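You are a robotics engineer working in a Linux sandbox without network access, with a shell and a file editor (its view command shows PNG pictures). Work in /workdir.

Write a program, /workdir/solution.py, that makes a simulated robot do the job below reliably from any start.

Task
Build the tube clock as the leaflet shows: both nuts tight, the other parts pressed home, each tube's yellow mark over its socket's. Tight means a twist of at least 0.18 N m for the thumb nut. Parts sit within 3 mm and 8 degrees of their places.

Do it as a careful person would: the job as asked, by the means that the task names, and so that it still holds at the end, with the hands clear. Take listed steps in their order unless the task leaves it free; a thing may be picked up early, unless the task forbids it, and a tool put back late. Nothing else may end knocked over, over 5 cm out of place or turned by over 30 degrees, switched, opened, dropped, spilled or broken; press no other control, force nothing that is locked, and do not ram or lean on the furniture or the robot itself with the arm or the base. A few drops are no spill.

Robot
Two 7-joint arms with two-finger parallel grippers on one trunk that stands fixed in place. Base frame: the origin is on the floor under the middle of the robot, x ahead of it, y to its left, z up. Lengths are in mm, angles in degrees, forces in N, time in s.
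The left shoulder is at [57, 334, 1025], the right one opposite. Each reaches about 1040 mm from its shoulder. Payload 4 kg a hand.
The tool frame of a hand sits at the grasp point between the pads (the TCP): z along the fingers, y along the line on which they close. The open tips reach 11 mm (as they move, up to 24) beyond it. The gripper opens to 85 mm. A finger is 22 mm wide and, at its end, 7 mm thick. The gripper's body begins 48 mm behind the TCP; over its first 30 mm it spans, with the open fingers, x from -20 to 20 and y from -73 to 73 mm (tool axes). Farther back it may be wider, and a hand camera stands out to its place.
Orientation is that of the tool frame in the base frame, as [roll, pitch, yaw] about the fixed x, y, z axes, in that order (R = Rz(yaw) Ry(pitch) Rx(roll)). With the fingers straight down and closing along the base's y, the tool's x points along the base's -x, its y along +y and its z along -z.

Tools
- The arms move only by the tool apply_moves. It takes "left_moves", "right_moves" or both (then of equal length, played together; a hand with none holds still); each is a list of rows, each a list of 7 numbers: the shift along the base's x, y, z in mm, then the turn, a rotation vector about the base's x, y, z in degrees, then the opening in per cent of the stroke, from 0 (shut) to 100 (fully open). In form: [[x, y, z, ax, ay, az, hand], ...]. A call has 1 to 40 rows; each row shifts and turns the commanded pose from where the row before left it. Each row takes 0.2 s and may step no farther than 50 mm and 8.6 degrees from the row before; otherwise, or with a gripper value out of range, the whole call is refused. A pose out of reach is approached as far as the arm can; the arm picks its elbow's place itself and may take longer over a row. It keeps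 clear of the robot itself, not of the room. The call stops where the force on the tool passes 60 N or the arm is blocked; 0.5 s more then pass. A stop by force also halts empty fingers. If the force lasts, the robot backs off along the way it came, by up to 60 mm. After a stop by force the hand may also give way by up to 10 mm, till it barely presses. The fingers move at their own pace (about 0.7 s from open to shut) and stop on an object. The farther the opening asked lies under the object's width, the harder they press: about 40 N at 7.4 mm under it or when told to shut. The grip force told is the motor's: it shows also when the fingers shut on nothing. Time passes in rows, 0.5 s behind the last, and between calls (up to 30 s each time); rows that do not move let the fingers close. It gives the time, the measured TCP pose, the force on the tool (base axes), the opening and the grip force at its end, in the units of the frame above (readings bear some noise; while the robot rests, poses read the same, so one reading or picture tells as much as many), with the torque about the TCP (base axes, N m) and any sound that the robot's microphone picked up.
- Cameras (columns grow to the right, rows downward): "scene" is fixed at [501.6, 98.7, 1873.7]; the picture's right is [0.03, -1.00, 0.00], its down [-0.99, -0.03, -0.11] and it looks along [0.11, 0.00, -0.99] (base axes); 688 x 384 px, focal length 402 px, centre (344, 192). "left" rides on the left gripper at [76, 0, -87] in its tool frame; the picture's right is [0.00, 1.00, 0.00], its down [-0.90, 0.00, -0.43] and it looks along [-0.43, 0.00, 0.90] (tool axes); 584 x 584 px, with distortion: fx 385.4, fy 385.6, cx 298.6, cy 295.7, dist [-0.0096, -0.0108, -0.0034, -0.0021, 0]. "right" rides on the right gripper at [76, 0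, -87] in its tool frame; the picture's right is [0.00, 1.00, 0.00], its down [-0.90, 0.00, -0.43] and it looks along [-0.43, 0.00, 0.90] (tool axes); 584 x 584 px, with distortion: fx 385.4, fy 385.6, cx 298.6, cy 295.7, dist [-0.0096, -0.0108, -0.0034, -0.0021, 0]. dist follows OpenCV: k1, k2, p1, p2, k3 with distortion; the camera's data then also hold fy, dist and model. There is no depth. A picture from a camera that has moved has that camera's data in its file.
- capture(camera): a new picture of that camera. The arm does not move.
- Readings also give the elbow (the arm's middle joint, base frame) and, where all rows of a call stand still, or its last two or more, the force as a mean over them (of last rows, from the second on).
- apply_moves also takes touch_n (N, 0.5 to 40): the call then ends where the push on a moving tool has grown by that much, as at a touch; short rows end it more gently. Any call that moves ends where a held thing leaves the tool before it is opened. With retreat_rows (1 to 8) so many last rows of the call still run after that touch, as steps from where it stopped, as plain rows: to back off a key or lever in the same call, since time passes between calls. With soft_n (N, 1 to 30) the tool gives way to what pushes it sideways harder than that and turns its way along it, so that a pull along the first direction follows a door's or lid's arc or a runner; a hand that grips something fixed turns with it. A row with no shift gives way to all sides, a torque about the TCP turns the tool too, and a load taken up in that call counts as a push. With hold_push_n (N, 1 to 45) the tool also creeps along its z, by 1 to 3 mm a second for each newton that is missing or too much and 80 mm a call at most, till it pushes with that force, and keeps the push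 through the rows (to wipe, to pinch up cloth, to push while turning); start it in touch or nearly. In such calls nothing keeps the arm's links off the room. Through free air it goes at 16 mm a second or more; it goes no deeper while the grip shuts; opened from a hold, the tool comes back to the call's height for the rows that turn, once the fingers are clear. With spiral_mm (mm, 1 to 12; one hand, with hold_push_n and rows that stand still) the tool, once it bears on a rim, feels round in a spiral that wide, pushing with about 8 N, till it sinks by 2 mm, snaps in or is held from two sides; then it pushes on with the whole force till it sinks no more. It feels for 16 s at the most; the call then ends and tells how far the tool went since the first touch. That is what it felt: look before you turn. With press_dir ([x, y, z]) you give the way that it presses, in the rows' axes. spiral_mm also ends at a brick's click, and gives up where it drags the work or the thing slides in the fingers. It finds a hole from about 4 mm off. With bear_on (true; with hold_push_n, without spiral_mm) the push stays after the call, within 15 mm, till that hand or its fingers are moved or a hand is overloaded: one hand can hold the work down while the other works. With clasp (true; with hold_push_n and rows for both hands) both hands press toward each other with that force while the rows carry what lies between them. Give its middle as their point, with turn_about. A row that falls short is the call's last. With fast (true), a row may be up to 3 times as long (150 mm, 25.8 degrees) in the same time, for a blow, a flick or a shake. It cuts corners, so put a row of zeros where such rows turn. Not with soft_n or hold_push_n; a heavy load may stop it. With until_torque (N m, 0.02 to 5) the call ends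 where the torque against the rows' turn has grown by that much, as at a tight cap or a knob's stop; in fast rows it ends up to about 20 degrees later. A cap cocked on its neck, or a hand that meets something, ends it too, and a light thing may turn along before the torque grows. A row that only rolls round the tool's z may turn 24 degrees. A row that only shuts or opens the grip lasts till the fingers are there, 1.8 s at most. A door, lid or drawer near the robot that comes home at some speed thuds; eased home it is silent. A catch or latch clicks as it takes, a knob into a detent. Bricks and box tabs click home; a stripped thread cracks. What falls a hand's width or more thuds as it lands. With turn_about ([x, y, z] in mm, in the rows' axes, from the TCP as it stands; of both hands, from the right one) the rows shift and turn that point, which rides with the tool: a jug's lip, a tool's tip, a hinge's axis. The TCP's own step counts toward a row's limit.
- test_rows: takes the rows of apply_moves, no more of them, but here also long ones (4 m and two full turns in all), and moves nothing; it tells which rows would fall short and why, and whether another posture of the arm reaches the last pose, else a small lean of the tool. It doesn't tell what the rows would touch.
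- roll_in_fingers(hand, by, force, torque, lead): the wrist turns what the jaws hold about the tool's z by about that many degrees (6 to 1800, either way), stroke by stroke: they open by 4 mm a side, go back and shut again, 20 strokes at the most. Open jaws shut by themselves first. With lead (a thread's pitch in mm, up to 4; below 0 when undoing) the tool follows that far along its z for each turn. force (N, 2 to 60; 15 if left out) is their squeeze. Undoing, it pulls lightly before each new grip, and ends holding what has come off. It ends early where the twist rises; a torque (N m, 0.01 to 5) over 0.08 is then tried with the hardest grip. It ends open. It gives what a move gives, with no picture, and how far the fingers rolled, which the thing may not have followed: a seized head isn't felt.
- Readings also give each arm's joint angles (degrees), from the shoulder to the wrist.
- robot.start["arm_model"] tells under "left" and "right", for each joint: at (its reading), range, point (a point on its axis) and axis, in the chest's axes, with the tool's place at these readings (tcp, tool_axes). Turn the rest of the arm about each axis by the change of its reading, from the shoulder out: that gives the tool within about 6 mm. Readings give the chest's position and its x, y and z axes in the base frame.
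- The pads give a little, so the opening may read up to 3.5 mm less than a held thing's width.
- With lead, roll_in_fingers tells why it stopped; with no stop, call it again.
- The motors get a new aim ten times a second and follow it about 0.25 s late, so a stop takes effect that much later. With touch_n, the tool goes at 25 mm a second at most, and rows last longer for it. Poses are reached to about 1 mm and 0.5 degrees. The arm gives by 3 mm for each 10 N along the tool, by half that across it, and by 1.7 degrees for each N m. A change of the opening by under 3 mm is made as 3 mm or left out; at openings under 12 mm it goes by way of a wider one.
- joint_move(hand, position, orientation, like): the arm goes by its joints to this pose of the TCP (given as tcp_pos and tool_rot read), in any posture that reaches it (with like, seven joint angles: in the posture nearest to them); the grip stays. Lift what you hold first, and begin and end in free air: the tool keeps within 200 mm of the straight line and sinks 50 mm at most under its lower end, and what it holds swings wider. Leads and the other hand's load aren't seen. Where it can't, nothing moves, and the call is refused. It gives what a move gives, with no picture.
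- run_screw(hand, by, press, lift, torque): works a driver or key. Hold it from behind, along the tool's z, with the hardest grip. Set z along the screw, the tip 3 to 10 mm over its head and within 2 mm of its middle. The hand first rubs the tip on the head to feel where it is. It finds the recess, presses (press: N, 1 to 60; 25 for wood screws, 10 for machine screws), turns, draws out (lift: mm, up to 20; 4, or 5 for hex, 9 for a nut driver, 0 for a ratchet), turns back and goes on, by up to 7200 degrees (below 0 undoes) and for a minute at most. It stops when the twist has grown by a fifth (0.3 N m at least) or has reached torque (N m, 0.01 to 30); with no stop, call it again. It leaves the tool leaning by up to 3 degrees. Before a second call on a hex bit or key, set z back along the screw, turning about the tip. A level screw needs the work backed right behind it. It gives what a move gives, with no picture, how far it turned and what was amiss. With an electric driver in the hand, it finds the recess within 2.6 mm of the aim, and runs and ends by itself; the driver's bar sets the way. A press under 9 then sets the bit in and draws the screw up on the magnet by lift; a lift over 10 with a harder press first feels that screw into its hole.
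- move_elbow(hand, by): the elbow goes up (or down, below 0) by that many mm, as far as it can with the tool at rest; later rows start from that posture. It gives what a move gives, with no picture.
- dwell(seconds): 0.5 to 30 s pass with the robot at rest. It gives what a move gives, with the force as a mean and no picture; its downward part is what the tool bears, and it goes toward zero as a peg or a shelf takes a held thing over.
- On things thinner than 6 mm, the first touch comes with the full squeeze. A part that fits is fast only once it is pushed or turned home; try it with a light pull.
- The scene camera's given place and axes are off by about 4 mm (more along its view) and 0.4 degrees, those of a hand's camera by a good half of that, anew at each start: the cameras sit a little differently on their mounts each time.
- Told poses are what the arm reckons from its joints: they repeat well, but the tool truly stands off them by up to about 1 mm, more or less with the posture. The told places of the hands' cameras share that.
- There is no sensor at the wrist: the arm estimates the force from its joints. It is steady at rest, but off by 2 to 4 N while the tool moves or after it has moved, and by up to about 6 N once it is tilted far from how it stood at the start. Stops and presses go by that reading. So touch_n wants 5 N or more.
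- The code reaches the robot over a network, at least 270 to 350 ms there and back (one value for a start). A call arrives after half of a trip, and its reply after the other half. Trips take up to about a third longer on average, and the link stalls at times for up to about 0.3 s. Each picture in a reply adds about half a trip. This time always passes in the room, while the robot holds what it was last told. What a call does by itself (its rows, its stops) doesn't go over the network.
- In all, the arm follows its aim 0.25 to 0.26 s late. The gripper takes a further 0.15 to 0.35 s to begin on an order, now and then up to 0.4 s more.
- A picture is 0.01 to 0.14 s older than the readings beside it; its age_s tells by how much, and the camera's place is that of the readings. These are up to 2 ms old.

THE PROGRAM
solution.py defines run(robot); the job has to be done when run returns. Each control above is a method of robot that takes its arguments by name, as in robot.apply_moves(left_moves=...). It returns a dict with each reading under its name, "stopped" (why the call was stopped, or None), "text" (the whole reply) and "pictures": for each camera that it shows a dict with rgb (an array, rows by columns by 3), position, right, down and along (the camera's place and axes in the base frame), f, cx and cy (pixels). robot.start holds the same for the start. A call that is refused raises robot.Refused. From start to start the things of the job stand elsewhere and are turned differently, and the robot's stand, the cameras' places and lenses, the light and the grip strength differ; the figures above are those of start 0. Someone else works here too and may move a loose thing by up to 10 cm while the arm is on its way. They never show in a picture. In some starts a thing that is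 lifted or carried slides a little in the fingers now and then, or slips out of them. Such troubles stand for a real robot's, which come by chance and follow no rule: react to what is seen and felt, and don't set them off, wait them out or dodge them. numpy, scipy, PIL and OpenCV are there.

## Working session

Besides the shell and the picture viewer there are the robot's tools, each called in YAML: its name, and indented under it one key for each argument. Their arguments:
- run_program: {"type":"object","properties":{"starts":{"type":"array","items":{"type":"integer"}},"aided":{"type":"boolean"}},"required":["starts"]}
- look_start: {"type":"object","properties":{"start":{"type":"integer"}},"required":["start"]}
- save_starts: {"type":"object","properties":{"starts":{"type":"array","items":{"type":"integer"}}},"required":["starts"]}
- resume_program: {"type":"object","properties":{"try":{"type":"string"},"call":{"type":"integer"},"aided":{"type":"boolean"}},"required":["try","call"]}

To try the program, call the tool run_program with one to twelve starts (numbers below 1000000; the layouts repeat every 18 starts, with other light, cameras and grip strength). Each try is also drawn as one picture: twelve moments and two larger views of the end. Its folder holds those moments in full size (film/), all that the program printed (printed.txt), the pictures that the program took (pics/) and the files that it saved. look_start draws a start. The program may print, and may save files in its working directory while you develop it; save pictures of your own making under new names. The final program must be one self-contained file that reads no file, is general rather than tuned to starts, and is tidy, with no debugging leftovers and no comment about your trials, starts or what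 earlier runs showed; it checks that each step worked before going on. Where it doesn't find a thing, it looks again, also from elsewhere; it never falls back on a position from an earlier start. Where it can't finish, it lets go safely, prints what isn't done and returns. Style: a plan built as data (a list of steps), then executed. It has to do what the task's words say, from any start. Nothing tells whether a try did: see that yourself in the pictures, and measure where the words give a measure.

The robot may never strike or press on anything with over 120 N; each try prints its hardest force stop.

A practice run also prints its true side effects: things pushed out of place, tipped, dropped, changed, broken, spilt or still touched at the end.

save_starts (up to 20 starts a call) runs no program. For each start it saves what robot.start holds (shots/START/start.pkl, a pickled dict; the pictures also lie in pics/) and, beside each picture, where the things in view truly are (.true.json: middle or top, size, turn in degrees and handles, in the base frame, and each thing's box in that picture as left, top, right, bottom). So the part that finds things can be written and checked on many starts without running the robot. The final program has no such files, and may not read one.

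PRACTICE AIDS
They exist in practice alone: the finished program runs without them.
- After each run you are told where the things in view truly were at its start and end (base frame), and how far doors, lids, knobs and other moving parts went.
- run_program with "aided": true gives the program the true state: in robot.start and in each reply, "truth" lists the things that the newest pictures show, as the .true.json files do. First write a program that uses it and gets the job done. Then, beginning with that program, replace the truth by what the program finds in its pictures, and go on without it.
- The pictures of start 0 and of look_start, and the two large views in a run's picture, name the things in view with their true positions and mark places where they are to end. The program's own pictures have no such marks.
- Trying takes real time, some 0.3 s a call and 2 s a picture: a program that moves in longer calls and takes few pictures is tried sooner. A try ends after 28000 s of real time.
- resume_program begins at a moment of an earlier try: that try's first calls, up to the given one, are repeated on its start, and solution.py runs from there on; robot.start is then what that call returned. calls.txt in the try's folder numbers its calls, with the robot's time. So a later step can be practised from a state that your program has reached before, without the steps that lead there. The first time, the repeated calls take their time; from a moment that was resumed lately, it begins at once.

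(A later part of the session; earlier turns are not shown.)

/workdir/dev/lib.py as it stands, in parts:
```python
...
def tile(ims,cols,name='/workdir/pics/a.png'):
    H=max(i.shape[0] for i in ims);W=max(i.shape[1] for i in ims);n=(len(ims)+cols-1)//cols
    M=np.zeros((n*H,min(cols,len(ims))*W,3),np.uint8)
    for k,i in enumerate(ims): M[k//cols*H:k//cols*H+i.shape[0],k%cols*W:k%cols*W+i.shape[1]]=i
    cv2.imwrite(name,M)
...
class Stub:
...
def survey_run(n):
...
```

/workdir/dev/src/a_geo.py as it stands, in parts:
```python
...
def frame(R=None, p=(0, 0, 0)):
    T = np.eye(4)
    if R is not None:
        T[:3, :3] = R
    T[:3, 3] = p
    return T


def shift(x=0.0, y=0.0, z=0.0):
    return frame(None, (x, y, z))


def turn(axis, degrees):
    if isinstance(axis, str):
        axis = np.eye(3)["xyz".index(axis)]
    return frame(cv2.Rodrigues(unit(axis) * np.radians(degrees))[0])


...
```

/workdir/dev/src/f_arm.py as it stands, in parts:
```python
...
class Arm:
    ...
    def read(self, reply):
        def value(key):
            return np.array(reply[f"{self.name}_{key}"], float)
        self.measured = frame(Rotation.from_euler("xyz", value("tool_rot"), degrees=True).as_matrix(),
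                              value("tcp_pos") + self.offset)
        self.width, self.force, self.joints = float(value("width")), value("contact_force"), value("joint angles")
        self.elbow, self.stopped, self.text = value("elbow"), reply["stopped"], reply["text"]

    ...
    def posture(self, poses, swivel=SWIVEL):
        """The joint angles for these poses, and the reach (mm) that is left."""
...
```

```bash
cd /workdir && cat dev/lib.py dev/exp.py dev/test_find.py dev/all.sh solution.py
```

```text
import glob,pickle,sys,os,json,time
for _f in sorted(glob.glob('/workdir/dev/src/*.py')): exec(compile(open(_f).read(),_f,'exec'))
np.set_printoptions(suppress=True,precision=2,linewidth=170)
def loadviews(R):
    cams=pickle.load(open(R+'/cams.pk','rb')); V={}
    for n,T in cams.items():
        v=View(pickle.load(open(f'{R}/{n}.pkl','rb'))['pic'],T)
        v.free[340:,:180]=0; v.free[340:,410:]=0; v.free[530:]=0
        V[n]=v
    return V
def ortho(v,T,xr,yr,z,s=5,grid=10):
    X,Y=np.meshgrid(np.arange(xr[0],xr[1],1/s),np.arange(yr[1],yr[0],-1/s))
    im=cv2.remap(v.rgb,v.pixel(put(T,np.dstack([X,Y,X*0+z]))).astype(np.float32),None,cv2.INTER_CUBIC)[:,:,::-1].copy()
    im=(255*(im/255.)**0.7).astype(np.uint8)
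    for x in range(int(np.ceil(xr[0]/grid))*grid,xr[1],grid):
        for y in range(int(np.ceil(yr[0]/grid))*grid,yr[1],grid):
            cv2.drawMarker(im,(int((x-xr[0])*s),int((yr[1]-y)*s)),(255,0,255),0,5)
        cv2.putText(im,str(x),(int((x-xr[0])*s)-8,12),0,0.4,(0,255,255))
    for y in range(int(np.ceil(yr[0]/grid))*grid,yr[1],grid): cv2.putText(im,str(y),(0,int((yr[1]-y)*s)+4),0,0.4,(0,255,255))
    return im
def overlay(v,items,s=3,pad=12,box=None,gamma=0.7,sp=0.8,size=None):
    P=[]
    for sh,T in items:
        p,_=sh.outline(put(inv(T),v.eye),sp); P.append(v.pixel(put(T,p)))
    P=np.vstack(P)
    if box is None:
        lo=np.clip(P.min(0)-pad,0,560).astype(int); hi=np.clip(P.max(0)+pad,24,584).astype(int)
        if size: 
            c=(lo+hi)//2; h=max(hi-lo)//2; lo=c-h; hi=c+h; s=size/(2*h)
    else: lo,hi=np.array(box[:2]),np.array(box[2:])
    M=np.array([[s,0,-lo[0]*s],[0,s,-lo[1]*s]],float)
    im=cv2.warpAffine(v.rgb,M,tuple(np.rint((hi-lo)*s).astype(int)),flags=cv2.INTER_CUBIC)[:,:,::-1]
    im=(255*(im/255.)**gamma).astype(np.uint8)
    for q in (P-lo)*s: 
        x,y=int(round(q[0])),int(round(q[1]))
        if 0<=x<im.shape[1] and 0<=y<im.shape[0]: im[y,x]=(255,0,255)
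    return im[::-1,::-1].copy()
def tile(ims,cols,name='/workdir/pics/a.png'):
    H=max(i.shape[0] for i in ims);W=max(i.shape[1] for i in ims);n=(len(ims)+cols-1)//cols
    M=np.zeros((n*H,min(cols,len(ims))*W,3),np.uint8)
    for k,i in enumerate(ims): M[k//cols*H:k//cols*H+i.shape[0],k%cols*W:k%cols*W+i.shape[1]]=i
    cv2.imwrite(name,M)
from scipy.spatial import cKDTree
def anchor(sh,pts):
    """each outline point as a mix of two corners"""
    a,b=sh.edges[:,0],sh.edges[:,1]; d=b-a; L=(d*d).sum(1)
    t=np.clip(np.einsum('nek,ek->ne',pts[:,None]-a,d)/L,0,1)
    e=np.linalg.norm(a+t[...,None]*d-pts[:,None],axis=2).argmin(1)
    # corner indices within the owning solid
    own=np.concatenate([[k]*len(s.edges) for k,s in enumerate(sh.solids)]).astype(int); off=np.r_[0,np.cumsum([len(s.points) for s in sh.solids])]
    ia=np.array([off[own[k]]+np.linalg.norm(sh.solids[own[k]].points-a[k],axis=1).argmin() for k in e],int)
    ib=np.array([off[own[k]]+np.linalg.norm(sh.solids[own[k]].points-b[k],axis=1).argmin() for k in e],int)
    return ia,ib,t[np.arange(len(pts)),e][:,None]
def paramfit(build,par,free,obs,poses,pose_sig,view_sig=(.3,.3,.3,.05,.05,.05),reaches=(6,4,3,2,2,2),sp=1.5,verbose=True):
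    """obs: list of (view, pose index). poses: list of 4x4. pose_sig: 6 sigmas (step prior)"""
    par=dict(par); poses=list(poses); nf=len(free); dv=np.zeros((len(obs),6)); T0=[v.T.copy() for v,_ in obs]; P0=list(poses)
    for reach in reaches:
        sh=build(par); D=[(build({**par,k:par[k]+0.01}).corners-sh.corners)/0.01 for k in free]
        N=nf+6*len(poses)+6*len(obs); H=np.zeros((N,N)); g=np.zeros(N); rs=[]
        for n,(v,pi) in enumerate(obs):
            T=poses[pi]; p,al=sh.outline(put(inv(T),v.eye),sp)
            W,uv,nr,w=edge_matches(v,put(T,p),al@T[:3,:3].T,reach)
            if len(W)<5: continue
            ia,ib,t=anchor(sh,put(inv(T),W)); u0=v.pixel(W)
            G=np.stack([((v.pixel(W+0.01*e)-u0)*nr).sum(1)/0.01 for e in np.eye(3)],1)
            r=((uv-u0)*nr).sum(1); w=w/(1+(r/(0.25*reach))**2)**2/0.5**2/4; rs.append(r[w>0.1])
            J=np.zeros((len(W),N))
            for k,d in enumerate(D): J[:,k]=(G*((d[ia]*(1-t)+d[ib]*t)@T[:3,:3].T)).sum(1)
            o=nf+6*pi; J[:,o:o+3]=G; J[:,o+3:o+6]=np.radians(np.cross(W-T[:3,3],G))
            o=nf+6*len(poses)+6*n; J[:,o:o+3]=-G; J[:,o+3:o+6]=-np.radians(np.cross(W-v.eye,G))
            H+=J.T@(J*w[:,None]); g+=J.T@(w*r)
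        sig=np.r_[np.full(nf,2.),np.tile(pose_sig,len(poses)),np.tile(view_sig,len(obs))]
        x0=np.r_[np.zeros(nf),np.concatenate([gap(a,b) for a,b in zip(P0,poses)]),dv.ravel()]
        C=np.linalg.inv(H+np.diag(sig**-2.)); x=C@(g-x0/sig**2)
        for k,name in enumerate(free): par[name]+=x[k]
        poses=[nudged(T,x[nf+6*i:nf+6*i+6]) for i,T in enumerate(poses)]
        dv+=x[nf+6*len(poses):].reshape(-1,6)
        for (v,_),T,d in zip(obs,T0,dv): v.T=nudged(T,d)
    if verbose:
        print('med',np.median(np.abs(np.concatenate(rs))).round(3),' '.join('%s=%.2f(%.2f)'%(k,par[k],np.sqrt(C[i,i])) for i,k in enumerate(free)))
        for a,b in zip(P0,poses): print('  pose moved',gap(a,b))
    return par,poses
def loadrun(R):
    V={}
    for pre in 'LR':
        fs=sorted(glob.glob(f'{R}/{pre}[0-9]*.pkl')); pics=[pickle.load(open(f,'rb'))['pic'] for f in fs]
        if not fs: continue
        X,met=find_mount(pics,85.1); print(pre,gap(MOUNT,X),round(met,2))
        for f,p in zip(fs,pics):
            v=View(p); v.T=v.told@inv(MOUNT)@X; v.free[340:,:190]=0; v.free[340:,410:]=0; v.free[530:]=0; V[f[-7:-4]]=v
    return V
class Stub:
    def __init__(s,start): s.start=start
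def survey_run(n):
    R=glob.glob(f'/workdir/runs/0[01][019]_start{n}')[0]
    rb=Stub(pickle.load(open(R+'/start.pkl','rb'))); arms={h:Arm(rb,h) for h in ('left','right')}
    P=[pickle.load(open(f,'rb')) for f in sorted(glob.glob(R+'/c*.pkl'))]
    S,C=[],[]
    for h,a in arms.items():
        ps=[p for p in P if p['hand']==h]; k=8 if h=='left' else 6
        f=f'{R}/mount_{h}.npy'
        if not os.path.exists(f): np.save(f,find_mount([p['pic'] for p in ps[:k]],85.1)[0])
        a.mount=np.load(f)
        for i,p in enumerate(ps): (S if i<k else C).append((a,p))
    return arms,S,C,pickle.load(open(R+'/truth.pk','rb'))
def crop(v,c,half=22,size=220,gamma=.7,items=()):
    uv=v.pixel(np.array(c,float)); h=half*v.K[0,0]/np.linalg.norm(np.array(c)-v.eye); s=size/(2*h); lo=uv-h
    im=cv2.warpAffine(v.rgb,np.array([[s,0,-lo[0]*s],[0,s,-lo[1]*s]]),(size,size),flags=cv2.INTER_CUBIC)[:,:,::-1]
    im=(255*(im/255.)**gamma).astype(np.uint8)
    for sh,T in items:
        p,_=sh.outline(put(inv(T),v.eye),1.0)
        for q in np.rint((v.pixel(put(T,p))-lo)*s).astype(int):
            if 0<=q[0]<size and 0<=q[1]<size: im[q[1],q[0]]=(255,0,255)
    return im
exec(open('/workdir/dev/lib.py').read())
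LOG=open('log.txt','a')
def log(*a): print(*a,file=LOG,flush=True)
def down(yaw=0,tilt=0): return turn('z',yaw)@turn('y',-tilt)@frame(np.diag([1.,-1,-1]))
class Spy:
    """logs every call"""
    def __init__(s,robot): s.robot=robot; s.start=robot.start; s.Refused=robot.Refused; s.n=0; s.truth=robot.start.get('truth'); s.last=robot.start; pickle.dump(robot.start,open('start.pkl','wb'))
    def __getattr__(s,name):
        def f(**k):
            s.n+=1
            r=getattr(s.robot,name)(**k)
            if name=='capture':
                s.truth=r.get('truth'); h=k['camera']
                pickle.dump({'pic':r['pictures'][h],'hand':h,'truth':s.truth,'w':s.last.get(h+'_width')},open('c%03d.pkl'%s.n,'wb')); log(s.n,'capture',h); return r
            if name=='test_rows': log(s.n,'test',r['text'][:300]); return r
            s.last=r; h=k.get('hand') or ('left' if 'left_moves' in k else 'right')
            o={a:b for a,b in k.items() if not a.endswith('_moves') and a!='hand'}
            log(s.n,name[:5],h[0],o or '',r[h+'_tcp_pos'],np.round(r[h+'_tool_rot']).astype(int).tolist(),'F',r[h+'_contact_force'],'w',r[h+'_width'],r[h+'_gripper_force'],'J',np.round(r[h+'_joint angles']).astype(int).tolist(),'t',r['t'])
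            for l in r['text'].split('\n'):
                if l and not l.startswith(('left_','right_','t:','chest','right joints','left joints')): log('    >',l[:260])
            return r
        return f
def save(name,v,items,**k): cv2.imwrite(name+'.png',overlay(v,items,**k))
exec(open('/workdir/dev/lib.py').read())
for n in map(int,sys.argv[1:]):
    t0=time.time()
    arms,S,C,T=survey_run(n); vs=[a.view(p['pic']) for a,p in S]
    b=Bench(vs); near=b.footprint([(Shape([b.mat]),np.eye(4))],110)
    out={}; s='%d '%n
    for kind,cnt in COUNTS.items():
        fg=b.occupied(vs)
        if kind=='lamp':
            deep=ndimage.distance_transform_edt(ndimage.binary_closing(fg),CELL)>21; big=ndimage.distance_transform_edt(~deep,CELL)<=10; near&=~big
        fg=ndimage.binary_dilation(fg,iterations=1 if kind not in('base','plate','rack') else 3)&near if kind in('base','plate','rack') else near&b.on_table
        keep=[v.bins.copy() for v in vs]
        c=b.search(kind,vs,fg,b.ground+(12 if kind=='plate' else 0),cnt)[:cnt+1]; out[kind]=c
        for v,k in zip(vs,keep): v.bins=k
        tr=np.array([t['centre'] for t in T if kind in t['name']] or [[0,0,0]]); s+='|'+kind[:2]; sh=SHAPES[kind]
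        for k,(P,sc) in enumerate(c):
            e2=np.linalg.norm(tr-put(P,sh.centre),axis=1).min()
            s+=' %s%.0f%s'%('*' if k==cnt else '',100*sc,'' if e2<3.5 or len(tr)==1 and tr[0,2]==0 else '(%.0f)'%e2 if e2<12 else 'X')
            if k<cnt: explain(vs,sh,P)
        if kind in('base','plate'): near&=~b.footprint([(sh,out[kind][0][0])],2)
    print(s,round(time.time()-t0),flush=True)
    pickle.dump(out,open(f'/tmp/cand{n}.pk','wb'))
export OMP_NUM_THREADS=1; (python $1 18 19 20 21 22 23 24 25 26 > /tmp/o1 &  python $1 27 28 29 30 31 32 33 34 35 > /tmp/o2; wait); cat /tmp/o1 /tmp/o2
exec(open('/workdir/dev/exp.py').read())
def run(robot):
    T0=robot.start['truth']; pickle.dump(T0,open('truth.pk','wb'))
    robot=Spy(robot); L,R=Arm(robot,'left'),Arm(robot,'right')
    def to(a,T):
        if not a.follow(a.wound(a.pose,T)): log('SHORT')
        log('   swivel',round(a.swivel))
    def park(a): to(a,shift(400,a.side*480,1080)@down(0))
    park(L)
    for a,ys in ((R,(-60,-230,-400)),(L,(70,230,390,550))):
        for x,y in [(580,y) for y in ys[::-1]]+[(770,y) for y in ys]:
            o=down(0,10); to(a,shift(*(np.array([x,y,1060])-(o@MOUNT)[:3,3]))@o); a.look()
        for t in T0:
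            c=np.array(t['centre'])
            if t['tilt']>5 and (c[1]>0)==(a is L):
                d=c-a.shoulder; az=np.degrees(np.arctan2(d[1],d[0]))
                for tilt in (10,20,30,40,50):
                    o=down(az,tilt); T=shift(*c)@o@shift(25,0,-85)
                    if np.isfinite(a.strain(T)): break
                to(a,shift(0,0,max(0,900-a.pose[2,3]))@a.pose); to(a,shift(0,0,40)@T); a.go(T); log('close',t['name'],c); a.look()
        to(a,shift(0,0,80)@a.pose); park(a)
```

View /workdir/start0/pics/000_scene.png

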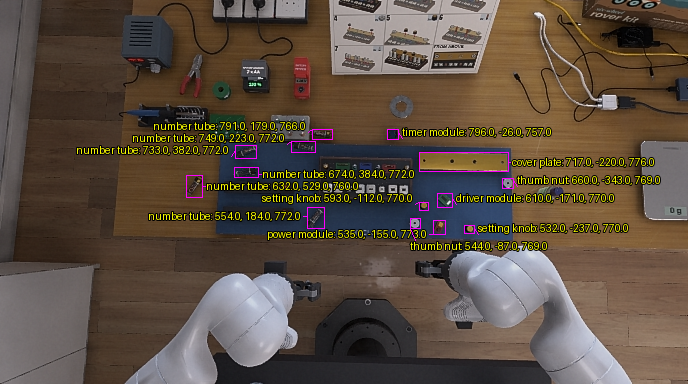

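```bash
cd /workdir && ls runs runs/011_start3* | head -80; ls pics; python - <<'E'
import pickle,glob
T=pickle.load(open(glob.glob('runs/*_start18')[0]+'/truth.pk','rb'))
for t in T: print({k:v for k,v in t.items() if k not in('box',)})
E
```

```text
runs:
002_start0
003_start0
004_start0
006_start0
007_start0
008_start0
009_start18
009_start19
010_start20
010_start21
010_start22
010_start23
010_start24
010_start25
010_start26
010_start27
010_start28
010_start29
010_start30
010_start31
011_start32
011_start33
011_start34
011_start35

runs/011_start32:
c003.pkl
c005.pkl
c007.pkl
c009.pkl
c011.pkl
c013.pkl
c017.pkl
c019.pkl
c021.pkl
c023.pkl
c025.pkl
c027.pkl
c029.pkl
c031.pkl
c035.pkl
c039.pkl
c043.pkl
c047.pkl
c051.pkl
c055.pkl
calls.txt
film
film.png
log.txt
mount_left.npy
mount_right.npy
pics
printed.txt
solution.py
start.pkl
truth.pk

runs/011_start33:
c003.pkl
c005.pkl
c007.pkl
c009.pkl
c011.pkl
c013.pkl
c017.pkl
c019.pkl
c021.pkl
c023.pkl
c025.pkl
c027.pkl
c029.pkl
c031.pkl
c035.pkl
c039.pkl
c043.pkl
c047.pkl
c051.pkl
c055.pkl
a.png
b.png
sc0.png
sc1.png
sc2.png
{'name': 'cover plate', 'centre': [717.0, -220.0, 776.0], 'size': [244.0, 48.0, 5.0], 'yaw': -90.0, 'tilt': 0, 'foot_top_z': [774.0, 779.0]}
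{'name': 'driver module', 'centre': [610.0, -171.0, 770.0], 'size': [34.0, 24.0, 15.0], 'yaw': -132.0, 'tilt': 0, 'foot_top_z': [762.0, 777.0]}
{'name': 'timer module', 'centre': [796.0, -26.0, 757.0], 'size': [28.0, 28.0, 14.0], 'yaw': 5.0, 'tilt': 180, 'foot_top_z': [750.0, 764.0]}
{'name': 'power module', 'centre': [535.0, -155.0, 773.0], 'size': [32.0, 20.0, 22.0], 'yaw': 156.0, 'tilt': 0, 'foot_top_z': [762.0, 783.0]}
{'name': 'thumb nut', 'centre': [544.0, -87.0, 769.0], 'size': [26.0, 26.0, 15.0], 'yaw': 25.0, 'tilt': 0, 'foot_top_z': [762.0, 777.0]}
{'name': 'setting knob', 'centre': [532.0, -237.0, 770.0], 'size': [22.0, 22.0, 17.0], 'yaw': 96.0, 'tilt': 0, 'foot_top_z': [762.0, 779.0]}
{'name': 'colon lamp', 'centre': [562.0, 264.0, 793.0], 'size': [12.0, 12.0, 54.0], 'yaw': -90.0, 'tilt': 0, 'foot_top_z': [766.0, 820.0]}
{'name': 'thumb nut', 'centre': [660.0, -343.0, 769.0], 'size': [26.0, 26.0, 15.0], 'yaw': 175.0, 'tilt': 0, 'foot_top_z': [762.0, 777.0]}
{'name': 'setting knob', 'centre': [593.0, -112.0, 770.0], 'size': [22.0, 22.0, 17.0], 'yaw': 140.0, 'tilt': 0, 'foot_top_z': [762.0, 779.0]}
{'name': 'colon lamp', 'centre': [632.0, 264.0, 793.0], 'size': [12.0, 12.0, 54.0], 'yaw': -90.0, 'tilt': 0, 'foot_top_z': [766.0, 820.0]}
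{'name': 'number tube', 'centre': [554.0, 185.0, 772.0], 'size': [21.0, 21.0, 70.0], 'yaw': -118.0, 'tilt': 91, 'foot_top_z': [759.0, 785.0]}
{'name': 'number tube', 'centre': [674.0, 384.0, 772.0], 'size': [21.0, 21.0, 70.0], 'yaw': -175.0, 'tilt': 91, 'foot_top_z': [759.0, 785.0]}
{'name': 'number tube', 'centre': [733.0, 382.0, 772.0], 'size': [21.0, 21.0, 70.0], 'yaw': -148.0, 'tilt': 91, 'foot_top_z': [759.0, 785.0]}
{'name': 'number tube', 'centre': [749.0, 223.0, 772.0], 'size': [21.0, 21.0, 70.0], 'yaw': 175.0, 'tilt': 91, 'foot_top_z': [759.0, 785.0]}
{'name': 'number tube', 'centre': [632.0, 529.0, 760.0], 'size': [21.0, 21.0, 70.0], 'yaw': 58.0, 'tilt': 91, 'foot_top_z': [745.0, 775.0]}
{'name': 'number tube', 'centre': [791.0, 180.0, 766.0], 'size': [21.0, 21.0, 70.0], 'yaw': -3.0, 'tilt': 77, 'foot_top_z': [747.0, 786.0]}
```

```bash
cd /workdir && cat > /tmp/v.py <<'E'
exec(open('/workdir/dev/lib.py').read())
arms,S,C,T=survey_run(18)
ims=[p['pic']['rgb'][:,:,::-1] for a,p in S]
tile([ims[i] for i in (4,5,2,3,11,10)],3)
E
python /tmp/v.py; ls runs/008_start0 runs/008_start0/film; cat runs/008_start0/log.txt | head -60
```

```text
runs/008_start0:
calls.txt
driver0.png
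driver1.png
driver2.png
driver3.png
driver4.png
film
film.png
log.txt
pics
power0.png
power1.png
power2.png
power3.png
power4.png
printed.txt
solution.py
v001.pkl
v002.pkl
v003.pkl
v004.pkl
v005.pkl
v006.pkl
v007.pkl
v008.pkl
v009.pkl
v010.pkl
v011.pkl
v012.pkl
v013.pkl
v014.pkl
v015.pkl
v016.pkl

runs/008_start0/film:
00_0s.png
01_6s.png
02_18s.png
03_26s.png
04_31s.png
05_42s.png
06_54s.png
07_61s.png
08_67s.png
09_74s.png
10_100s.png
11_103s.png
 r [559.7, -148.9, 949.7] [-179.9, -0.1, -149.8] F [-0.5, -0.5, -1.2] w 85.1 0.1 None 1.6
 r [560.1, -200.0, 899.5] [-180.0, -0.1, -179.9] F [0.2, -1.4, -1.0] w 85.1 0.0 None 3.8
calib [ 3.57 -2.29 -4.97 -0.11 -0.   -0.04] 0.8783358335494995
yaw -23.6000000001564
 r [560.0, -161.5, 899.8] [-180.0, -0.2, -179.9] F [1.2, -1.9, -2.4] w 85.1 0.0 None 7.7
 r [548.5, -159.6, 899.6] [-179.8, 0.0, -111.6] F [1.4, -2.1, -1.6] w 85.1 0.1 None 11.7
    > right hand out of reach, approached as far as the arm can: row 9 (row 9: joint 6, 7 at its end (1 is at the shoulder); short by 0.0 mm and 4.0 degrees)
 r [547.6, -160.8, 899.9] [-179.8, 0.1, -111.6] F [1.1, -1.2, -1.3] w 85.1 0.1 None 12.8
    > right hand out of reach, approached as far as the arm can: row 1 (row 1: joint 6, 7 at its end (1 is at the shoulder); short by 3.0 mm and 7.0 degrees)
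 r [546.6, -161.8, 899.5] [179.7, -0.2, -111.6] F [0.8, -0.9, -1.9] w 85.1 0.1 None 13.8
    > right hand out of reach, approached as far as the arm can: row 1 (row 1: joint 6, 7 at its end (1 is at the shoulder); short by 6.0 mm and 7.0 degrees)
fit [ 535.35 -155.4   762.99] 0.9371517896652222
grip r [546.7, -161.7, 899.5] [179.7, -0.2, -111.6] F [0.7, -0.9, -2.1] w 36.5 0.0 None 16.7
 r [546.7, -161.7, 899.5] [179.7, -0.2, -111.6] F [0.7, -1.0, -2.0] w 36.5 0.0 None 17.7
    > right hand out of reach, approached as far as the arm can: row 1 (row 1: joint 6, 7 at its end (1 is at the shoulder); short by 10.0 mm and 8.0 degrees)
grip r [546.7, -161.7, 899.5] [179.7, -0.2, -111.6] F [0.7, -1.0, -2.0] w 0.0 31.7 None 19.4
 r [545.4, -161.9, 933.2] [-179.8, 0.0, -111.7] F [-0.5, -0.8, -2.2] w 0.0 32.3 None 20.6
    > right hand out of reach, approached as far as the arm can: row 2 (row 2: joint 6, 7 at its end (1 is at the shoulder); short by 12.0 mm and 0.0 degrees)
inhand [ 0.92 -0.09  0.35 -0.04 -1.   -0.01] 0.35
 r [688.8, -13.9, 891.3] [-179.7, -1.0, 89.7] F [0.1, -0.8, -1.4] w 0.0 32.2 None 26.0
 r [689.5, -13.6, 833.2] [-179.9, -1.0, 89.8] F [0.7, -0.9, -2.4] w 0.0 31.6 None 27.5
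base [ 0.37 -0.2   0.29  0.03  0.07 -0.1 ] 0.62
inhand [-0.47  0.04 -1.45  0.09 -4.24 -0.03] 0.29
err [-0.22 -1.07 -5.54  4.32 -0.14  0.03]
 r [688.5, -16.4, 827.6] [179.8, -5.1, 89.9] F [0.1, -1.7, -0.5] w 0.0 32.7 None 29.4
base [-0.09 -0.08  0.11  0.02  0.    0.07] 0.62
inhand [ 0.79  0.   -1.09 -0.22 -0.18  0.1 ] 0.42
err [ 0.48 -0.87 -1.14  0.41  0.29  0.18]
 r [688.6, -17.3, 826.6] [179.9, -5.6, 89.9] F [-0.9, -1.3, -1.1] w 0.0 31.9 None 31.1
down r [688.8, -16.9, 823.4] [179.9, -5.6, 89.9] F [0.1, -1.6, -0.8] w 0.0 30.1 stopped in row 5 (right hand): the force on the tool changed by as much as was asked; the commanded pose now lies on the row's line, as far along as the tool got 33.1
    > stopped in row 5 (right hand): the force on the tool changed by as much as was asked; the commanded pose now lies on the row's line, as far along as the tool got
inhand [-0.12  0.08  0.59 -0.24  0.68  0.11] 0.47
err [-0.14 -0.03 -5.18 -0.76  0.5   0.32]
push r [687.8, -21.1, 822.9] [178.7, -6.3, 89.0] F [1.9, -0.3, -2.1] w 0.0 29.6 stopped in row 6 (right hand): it sank and bears again, or is held from two sides; the commanded pose is now the measured one 42.0
    > the right tool went since the first touch: [-1.2, -3.8, -0.4]
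    > stopped in row 6 (right hand): it sank and bears again, or is held from two sides; the commanded pose is now the measured one
inhand [-0.57 -0.08  0.4  -0.06 -1.   -0.06] 0.36
base [-0.42 -0.15 -0.22  0.    0.05 -0.3 ] 0.61
err [-0.13  3.54 -4.4  -0.37  1.84  0.97]
  truth power module [535.0, -155.0, 773.0] 156.0 0
grip r [687.8, -21.1, 822.9] [178.7, -6.3, 89.0] F [1.2, -1.8, -3.0] w 32.0 0.1 None 44.8
 r [687.3, -26.8, 872.2] [178.7, -6.3, 89.0] F [0.0, -2.3, -3.1] w 32.0 0.1 None 46.1
  truth power module [535.0, -155.0, 773.0] 156.0 0
 r [636.7, -126.2, 932.5] [178.4, -6.4, 89.0] F [0.5, 0.5, -1.9] w 32.0 0.0 None 48.1
grip r [636.7, -126.2, 932.6] [178.7, -6.3, 89.0] F [1.2, -0.1, -2.4] w 85.1 0.1 None 50.0
yaw 48.3000000001317
 r [588.5, -196.5, 889.3] [179.9, 30.3, -131.5] F [-0.3, -2.0, -2.4] w 85.1 0.1 None 54.5
 r [587.6, -196.1, 828.4] [179.8, 30.2, -131.6] F [-0.2, -1.8, -1.8] w 85.1 0.1 None 55.7
fit [ 610.51 -171.33  762.65] 0.8695899248123169
grip r [587.4, -196.3, 828.7] [179.9, 30.2, -131.7] F [-0.4, -1.9, -1.9] w 40.0 0.1 None 58.5
 r [602.5, -179.7, 789.7] [179.8, 30.2, -131.7] F [0.1, -1.7, -2.8] w 40.0 0.1 None 61.2
grip r [602.5, -179.9, 789.5] [179.8, 30.2, -131.7] F [0.1, -1.6, -2.7] w 24.0 39.2 None 62.8
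 r [603.0, -179.4, 879.8] [179.9, 30.2, -131.7] F [0.1, -1.3, -3.1] w 24.0 40.0 None 64.6
inhand [-0.1  -0.02 -0.4   0.12  0.18 -0.09] 0.6
 r [632.3, -83.1, 883.3] [-180.0, 30.3, -117.5] F [0.5, -1.4, -1.7] w 24.0 39.1 None 67.2
    > right hand out of reach, approached as far as the arm can: row 3 (row 3: joint 7 at its end (1 is at the shoulder); short by 25.0 mm and 4.0 degrees)
 r [632.1, -82.3, 883.1] [-180.0, 30.3, -117.5] F [0.5, -2.7, -2.0] w 24.0 39.6 None 68.2
    > right hand out of reach, approached as far as the arm can: row 1 (row 1: joint 7 at its end (1 is at the shoulder); short by 19.0 mm and 3.0 degrees)
base [-0.38 -1.58  0.92  0.01 -0.1   0.  ] 0.65
inhand [ 0.22  0.   -0.37  0.1   0.17  0.04] 0.68
```

View /workdir/pics/a.png

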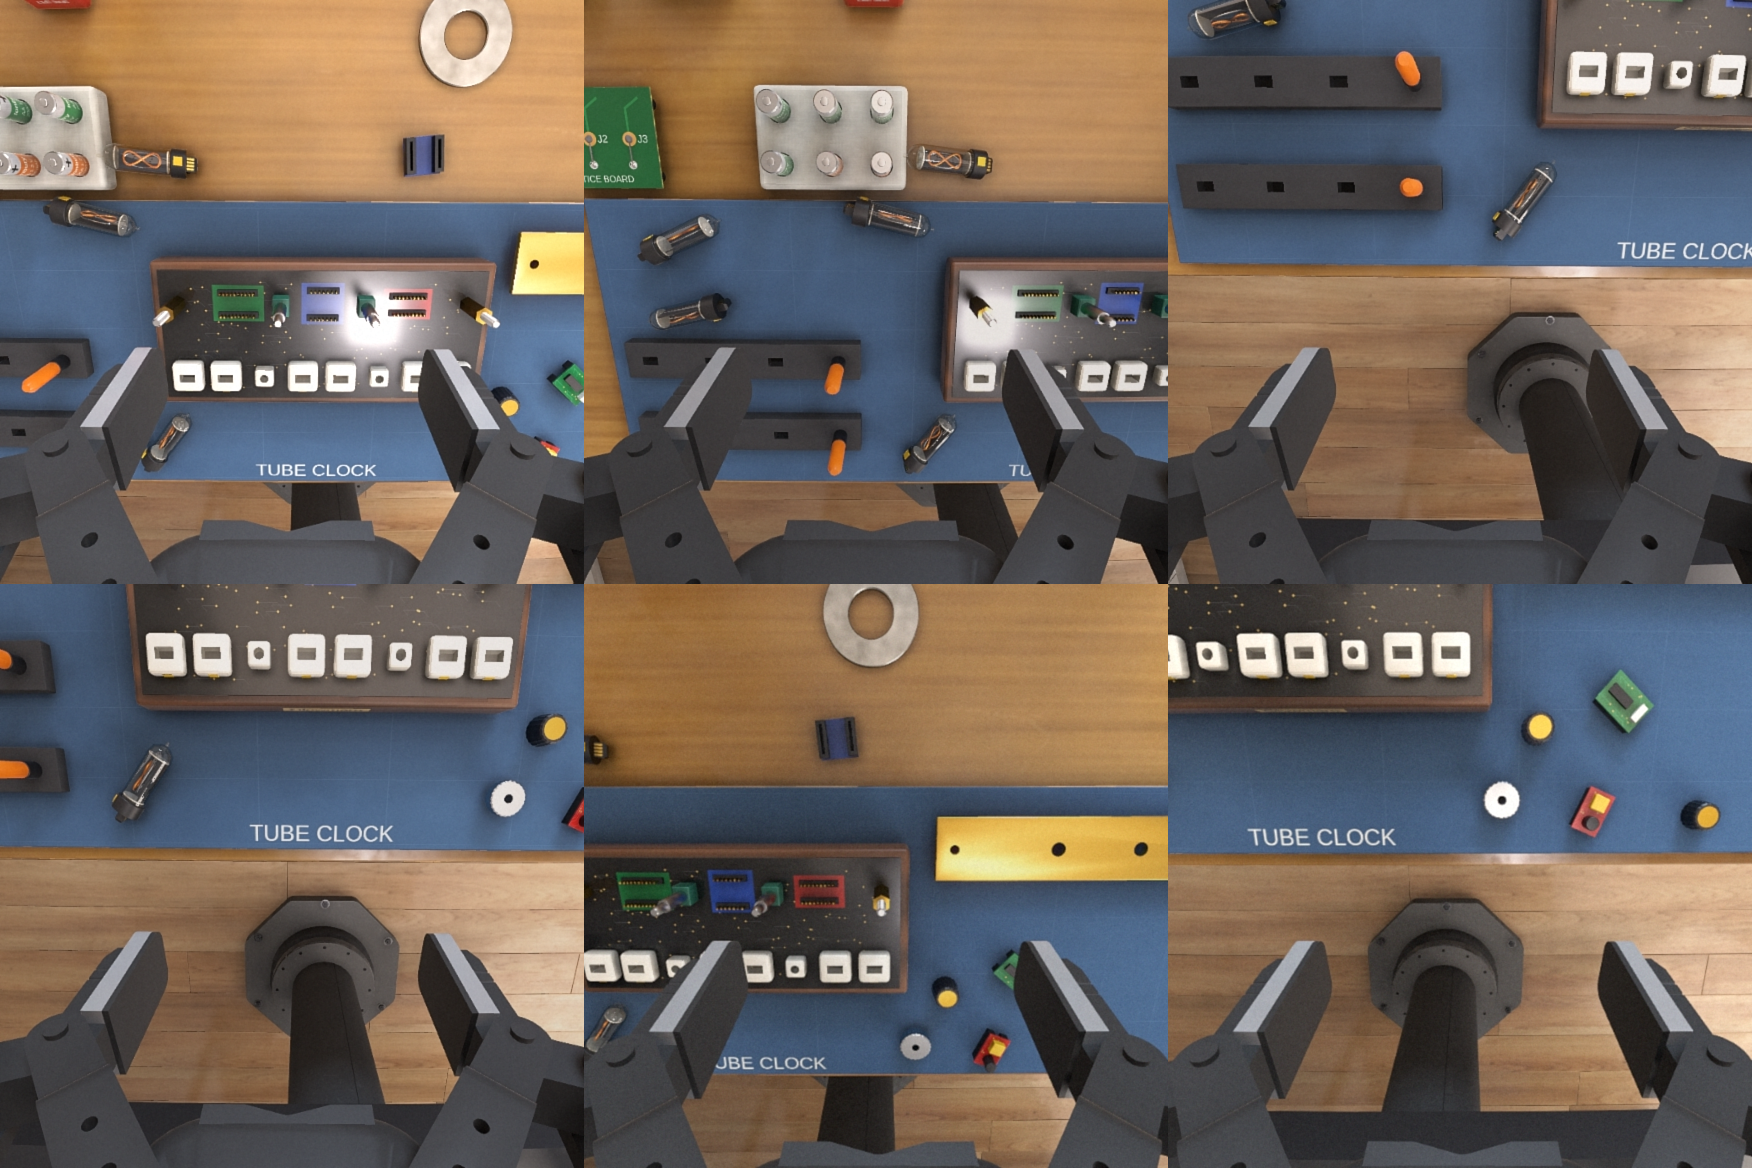

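```bash
cd /workdir && cat > /tmp/v.py <<'E'
exec(open('/workdir/dev/lib.py').read())
def down(yaw=0,tilt=0): return turn('z',yaw)@turn('y',-tilt)@frame(np.diag([1.,-1,-1]))
for n in range(18,36):
    R=glob.glob(f'/workdir/runs/0[01][019]_start{n}')[0]
    rb=Stub(pickle.load(open(R+'/start.pkl','rb'))); L,Rr=Arm(rb,'left'),Arm(rb,'right')
    c=pickle.load(open(f'/tmp/cand{n}.pk','rb')); B=c['base'][0][0]
    def spare(a,p,t=0): return a.posture(shift(*put(B,p))@turn('x',-a.side*t)@down())[1]
    print(n-18,B[:3,3].round(),np.degrees(np.arctan2(B[1,0],B[0,0])).round(1),L.shoulder.round(),'nutL %.0f nutR %.0f'%(spare(L,(-108,26,95)),spare(Rr,(108,26,95))),'plate R',[round(spare(Rr,(0,26,100),t)) for t in (0,15,30,45)],'pick',[round(spare(Rr,(270,55,35),t)) for t in (0,15,30,45)])
E
python /tmp/v.py; ls start0/pics shots | head -40
```

```text
0 [661.  51. 762.] -90.3 [  60.  330. 1025.] nutL 69 nutR 37 plate R [-13, 26, 60, 85] pick [66, 76, 78, 71]
1 [613. -51. 764.] -90.0 [  60.  330. 1025.] nutL 80 nutR 115 plate R [76, 108, 134, 150] pick [121, 118, 108, 92]
2 [662.  99. 763.] -89.9 [  60.  330. 1025.] nutL 80 nutR 15 plate R [-40, 3, 41, 70] pick [53, 69, 76, 75]
3 [713.   1. 763.] -90.6 [  60.  330. 1025.] nutL 6 nutR 8 plate R [-34, -1, 26, 45] pick [23, 26, 23, 13]
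4 [613.   1. 766.] -90.1 [  60.  330. 1025.] nutL 98 nutR 98 plate R [51, 89, 120, 142] pick [118, 123, 119, 107]
5 [713.  50. 763.] -90.0 [  60.  330. 1025.] nutL 20 nutR -10 plate R [-57, -20, 12, 35] pick [14, 23, 25, 19]
6 [663.  51. 765.] -90.0 [  60.  330. 1025.] nutL 68 nutR 35 plate R [-15, 25, 59, 84] pick [63, 73, 75, 69]
7 [712.  50. 762.] -90.0 [  60.  330. 1025.] nutL 21 nutR -9 plate R [-56, -19, 12, 35] pick [15, 24, 25, 19]
8 [663.  51. 765.] -89.9 [  60.  330. 1025.] nutL 68 nutR 34 plate R [-15, 24, 58, 83] pick [62, 72, 74, 68]
9 [663. 100. 765.] -89.5 [  60.  330. 1025.] nutL 80 nutR 14 plate R [-41, 3, 41, 70] pick [51, 66, 74, 72]
10 [713.  50. 763.] -90.1 [  60.  330. 1025.] nutL 20 nutR -10 plate R [-57, -20, 12, 35] pick [14, 23, 25, 19]
11 [613.  99. 763.] -90.0 [  60.  330. 1025.] nutL 127 nutR 58 plate R [-1, 45, 86, 117] pick [101, 118, 126, 124]
12 [662.  49. 764.] -90.3 [  60.  330. 1025.] nutL 67 nutR 36 plate R [-14, 25, 59, 84] pick [64, 74, 76, 70]
13 [662.  50. 764.] -90.0 [  60.  330. 1025.] nutL 68 nutR 35 plate R [-14, 25, 59, 84] pick [63, 73, 75, 69]
14 [663.  -0. 763.] -89.8 [  60.  330. 1025.] nutL 54 nutR 53 plate R [10, 45, 74, 94] pick [69, 72, 69, 58]
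15 [663. 100. 763.] -89.9 [  60.  330. 1025.] nutL 79 nutR 14 plate R [-41, 2, 40, 69] pick [52, 68, 75, 74]
16 [663.  51. 765.] -90.0 [  60.  330. 1025.] nutL 67 nutR 34 plate R [-15, 24, 58, 83] pick [62, 72, 74, 68]
17 [663.  50. 764.] -90.0 [  60.  330. 1025.] nutL 68 nutR 36 plate R [-14, 25, 59, 84] pick [63, 73, 74, 68]
shots:
0
1
10
1000
11
12
13
14
15
16
17
18
19
2
3
4
5
6
7
8
9

start0/pics:
000_left.json
000_left.png
000_right.json
000_right.png
000_scene.json
000_scene.png
```

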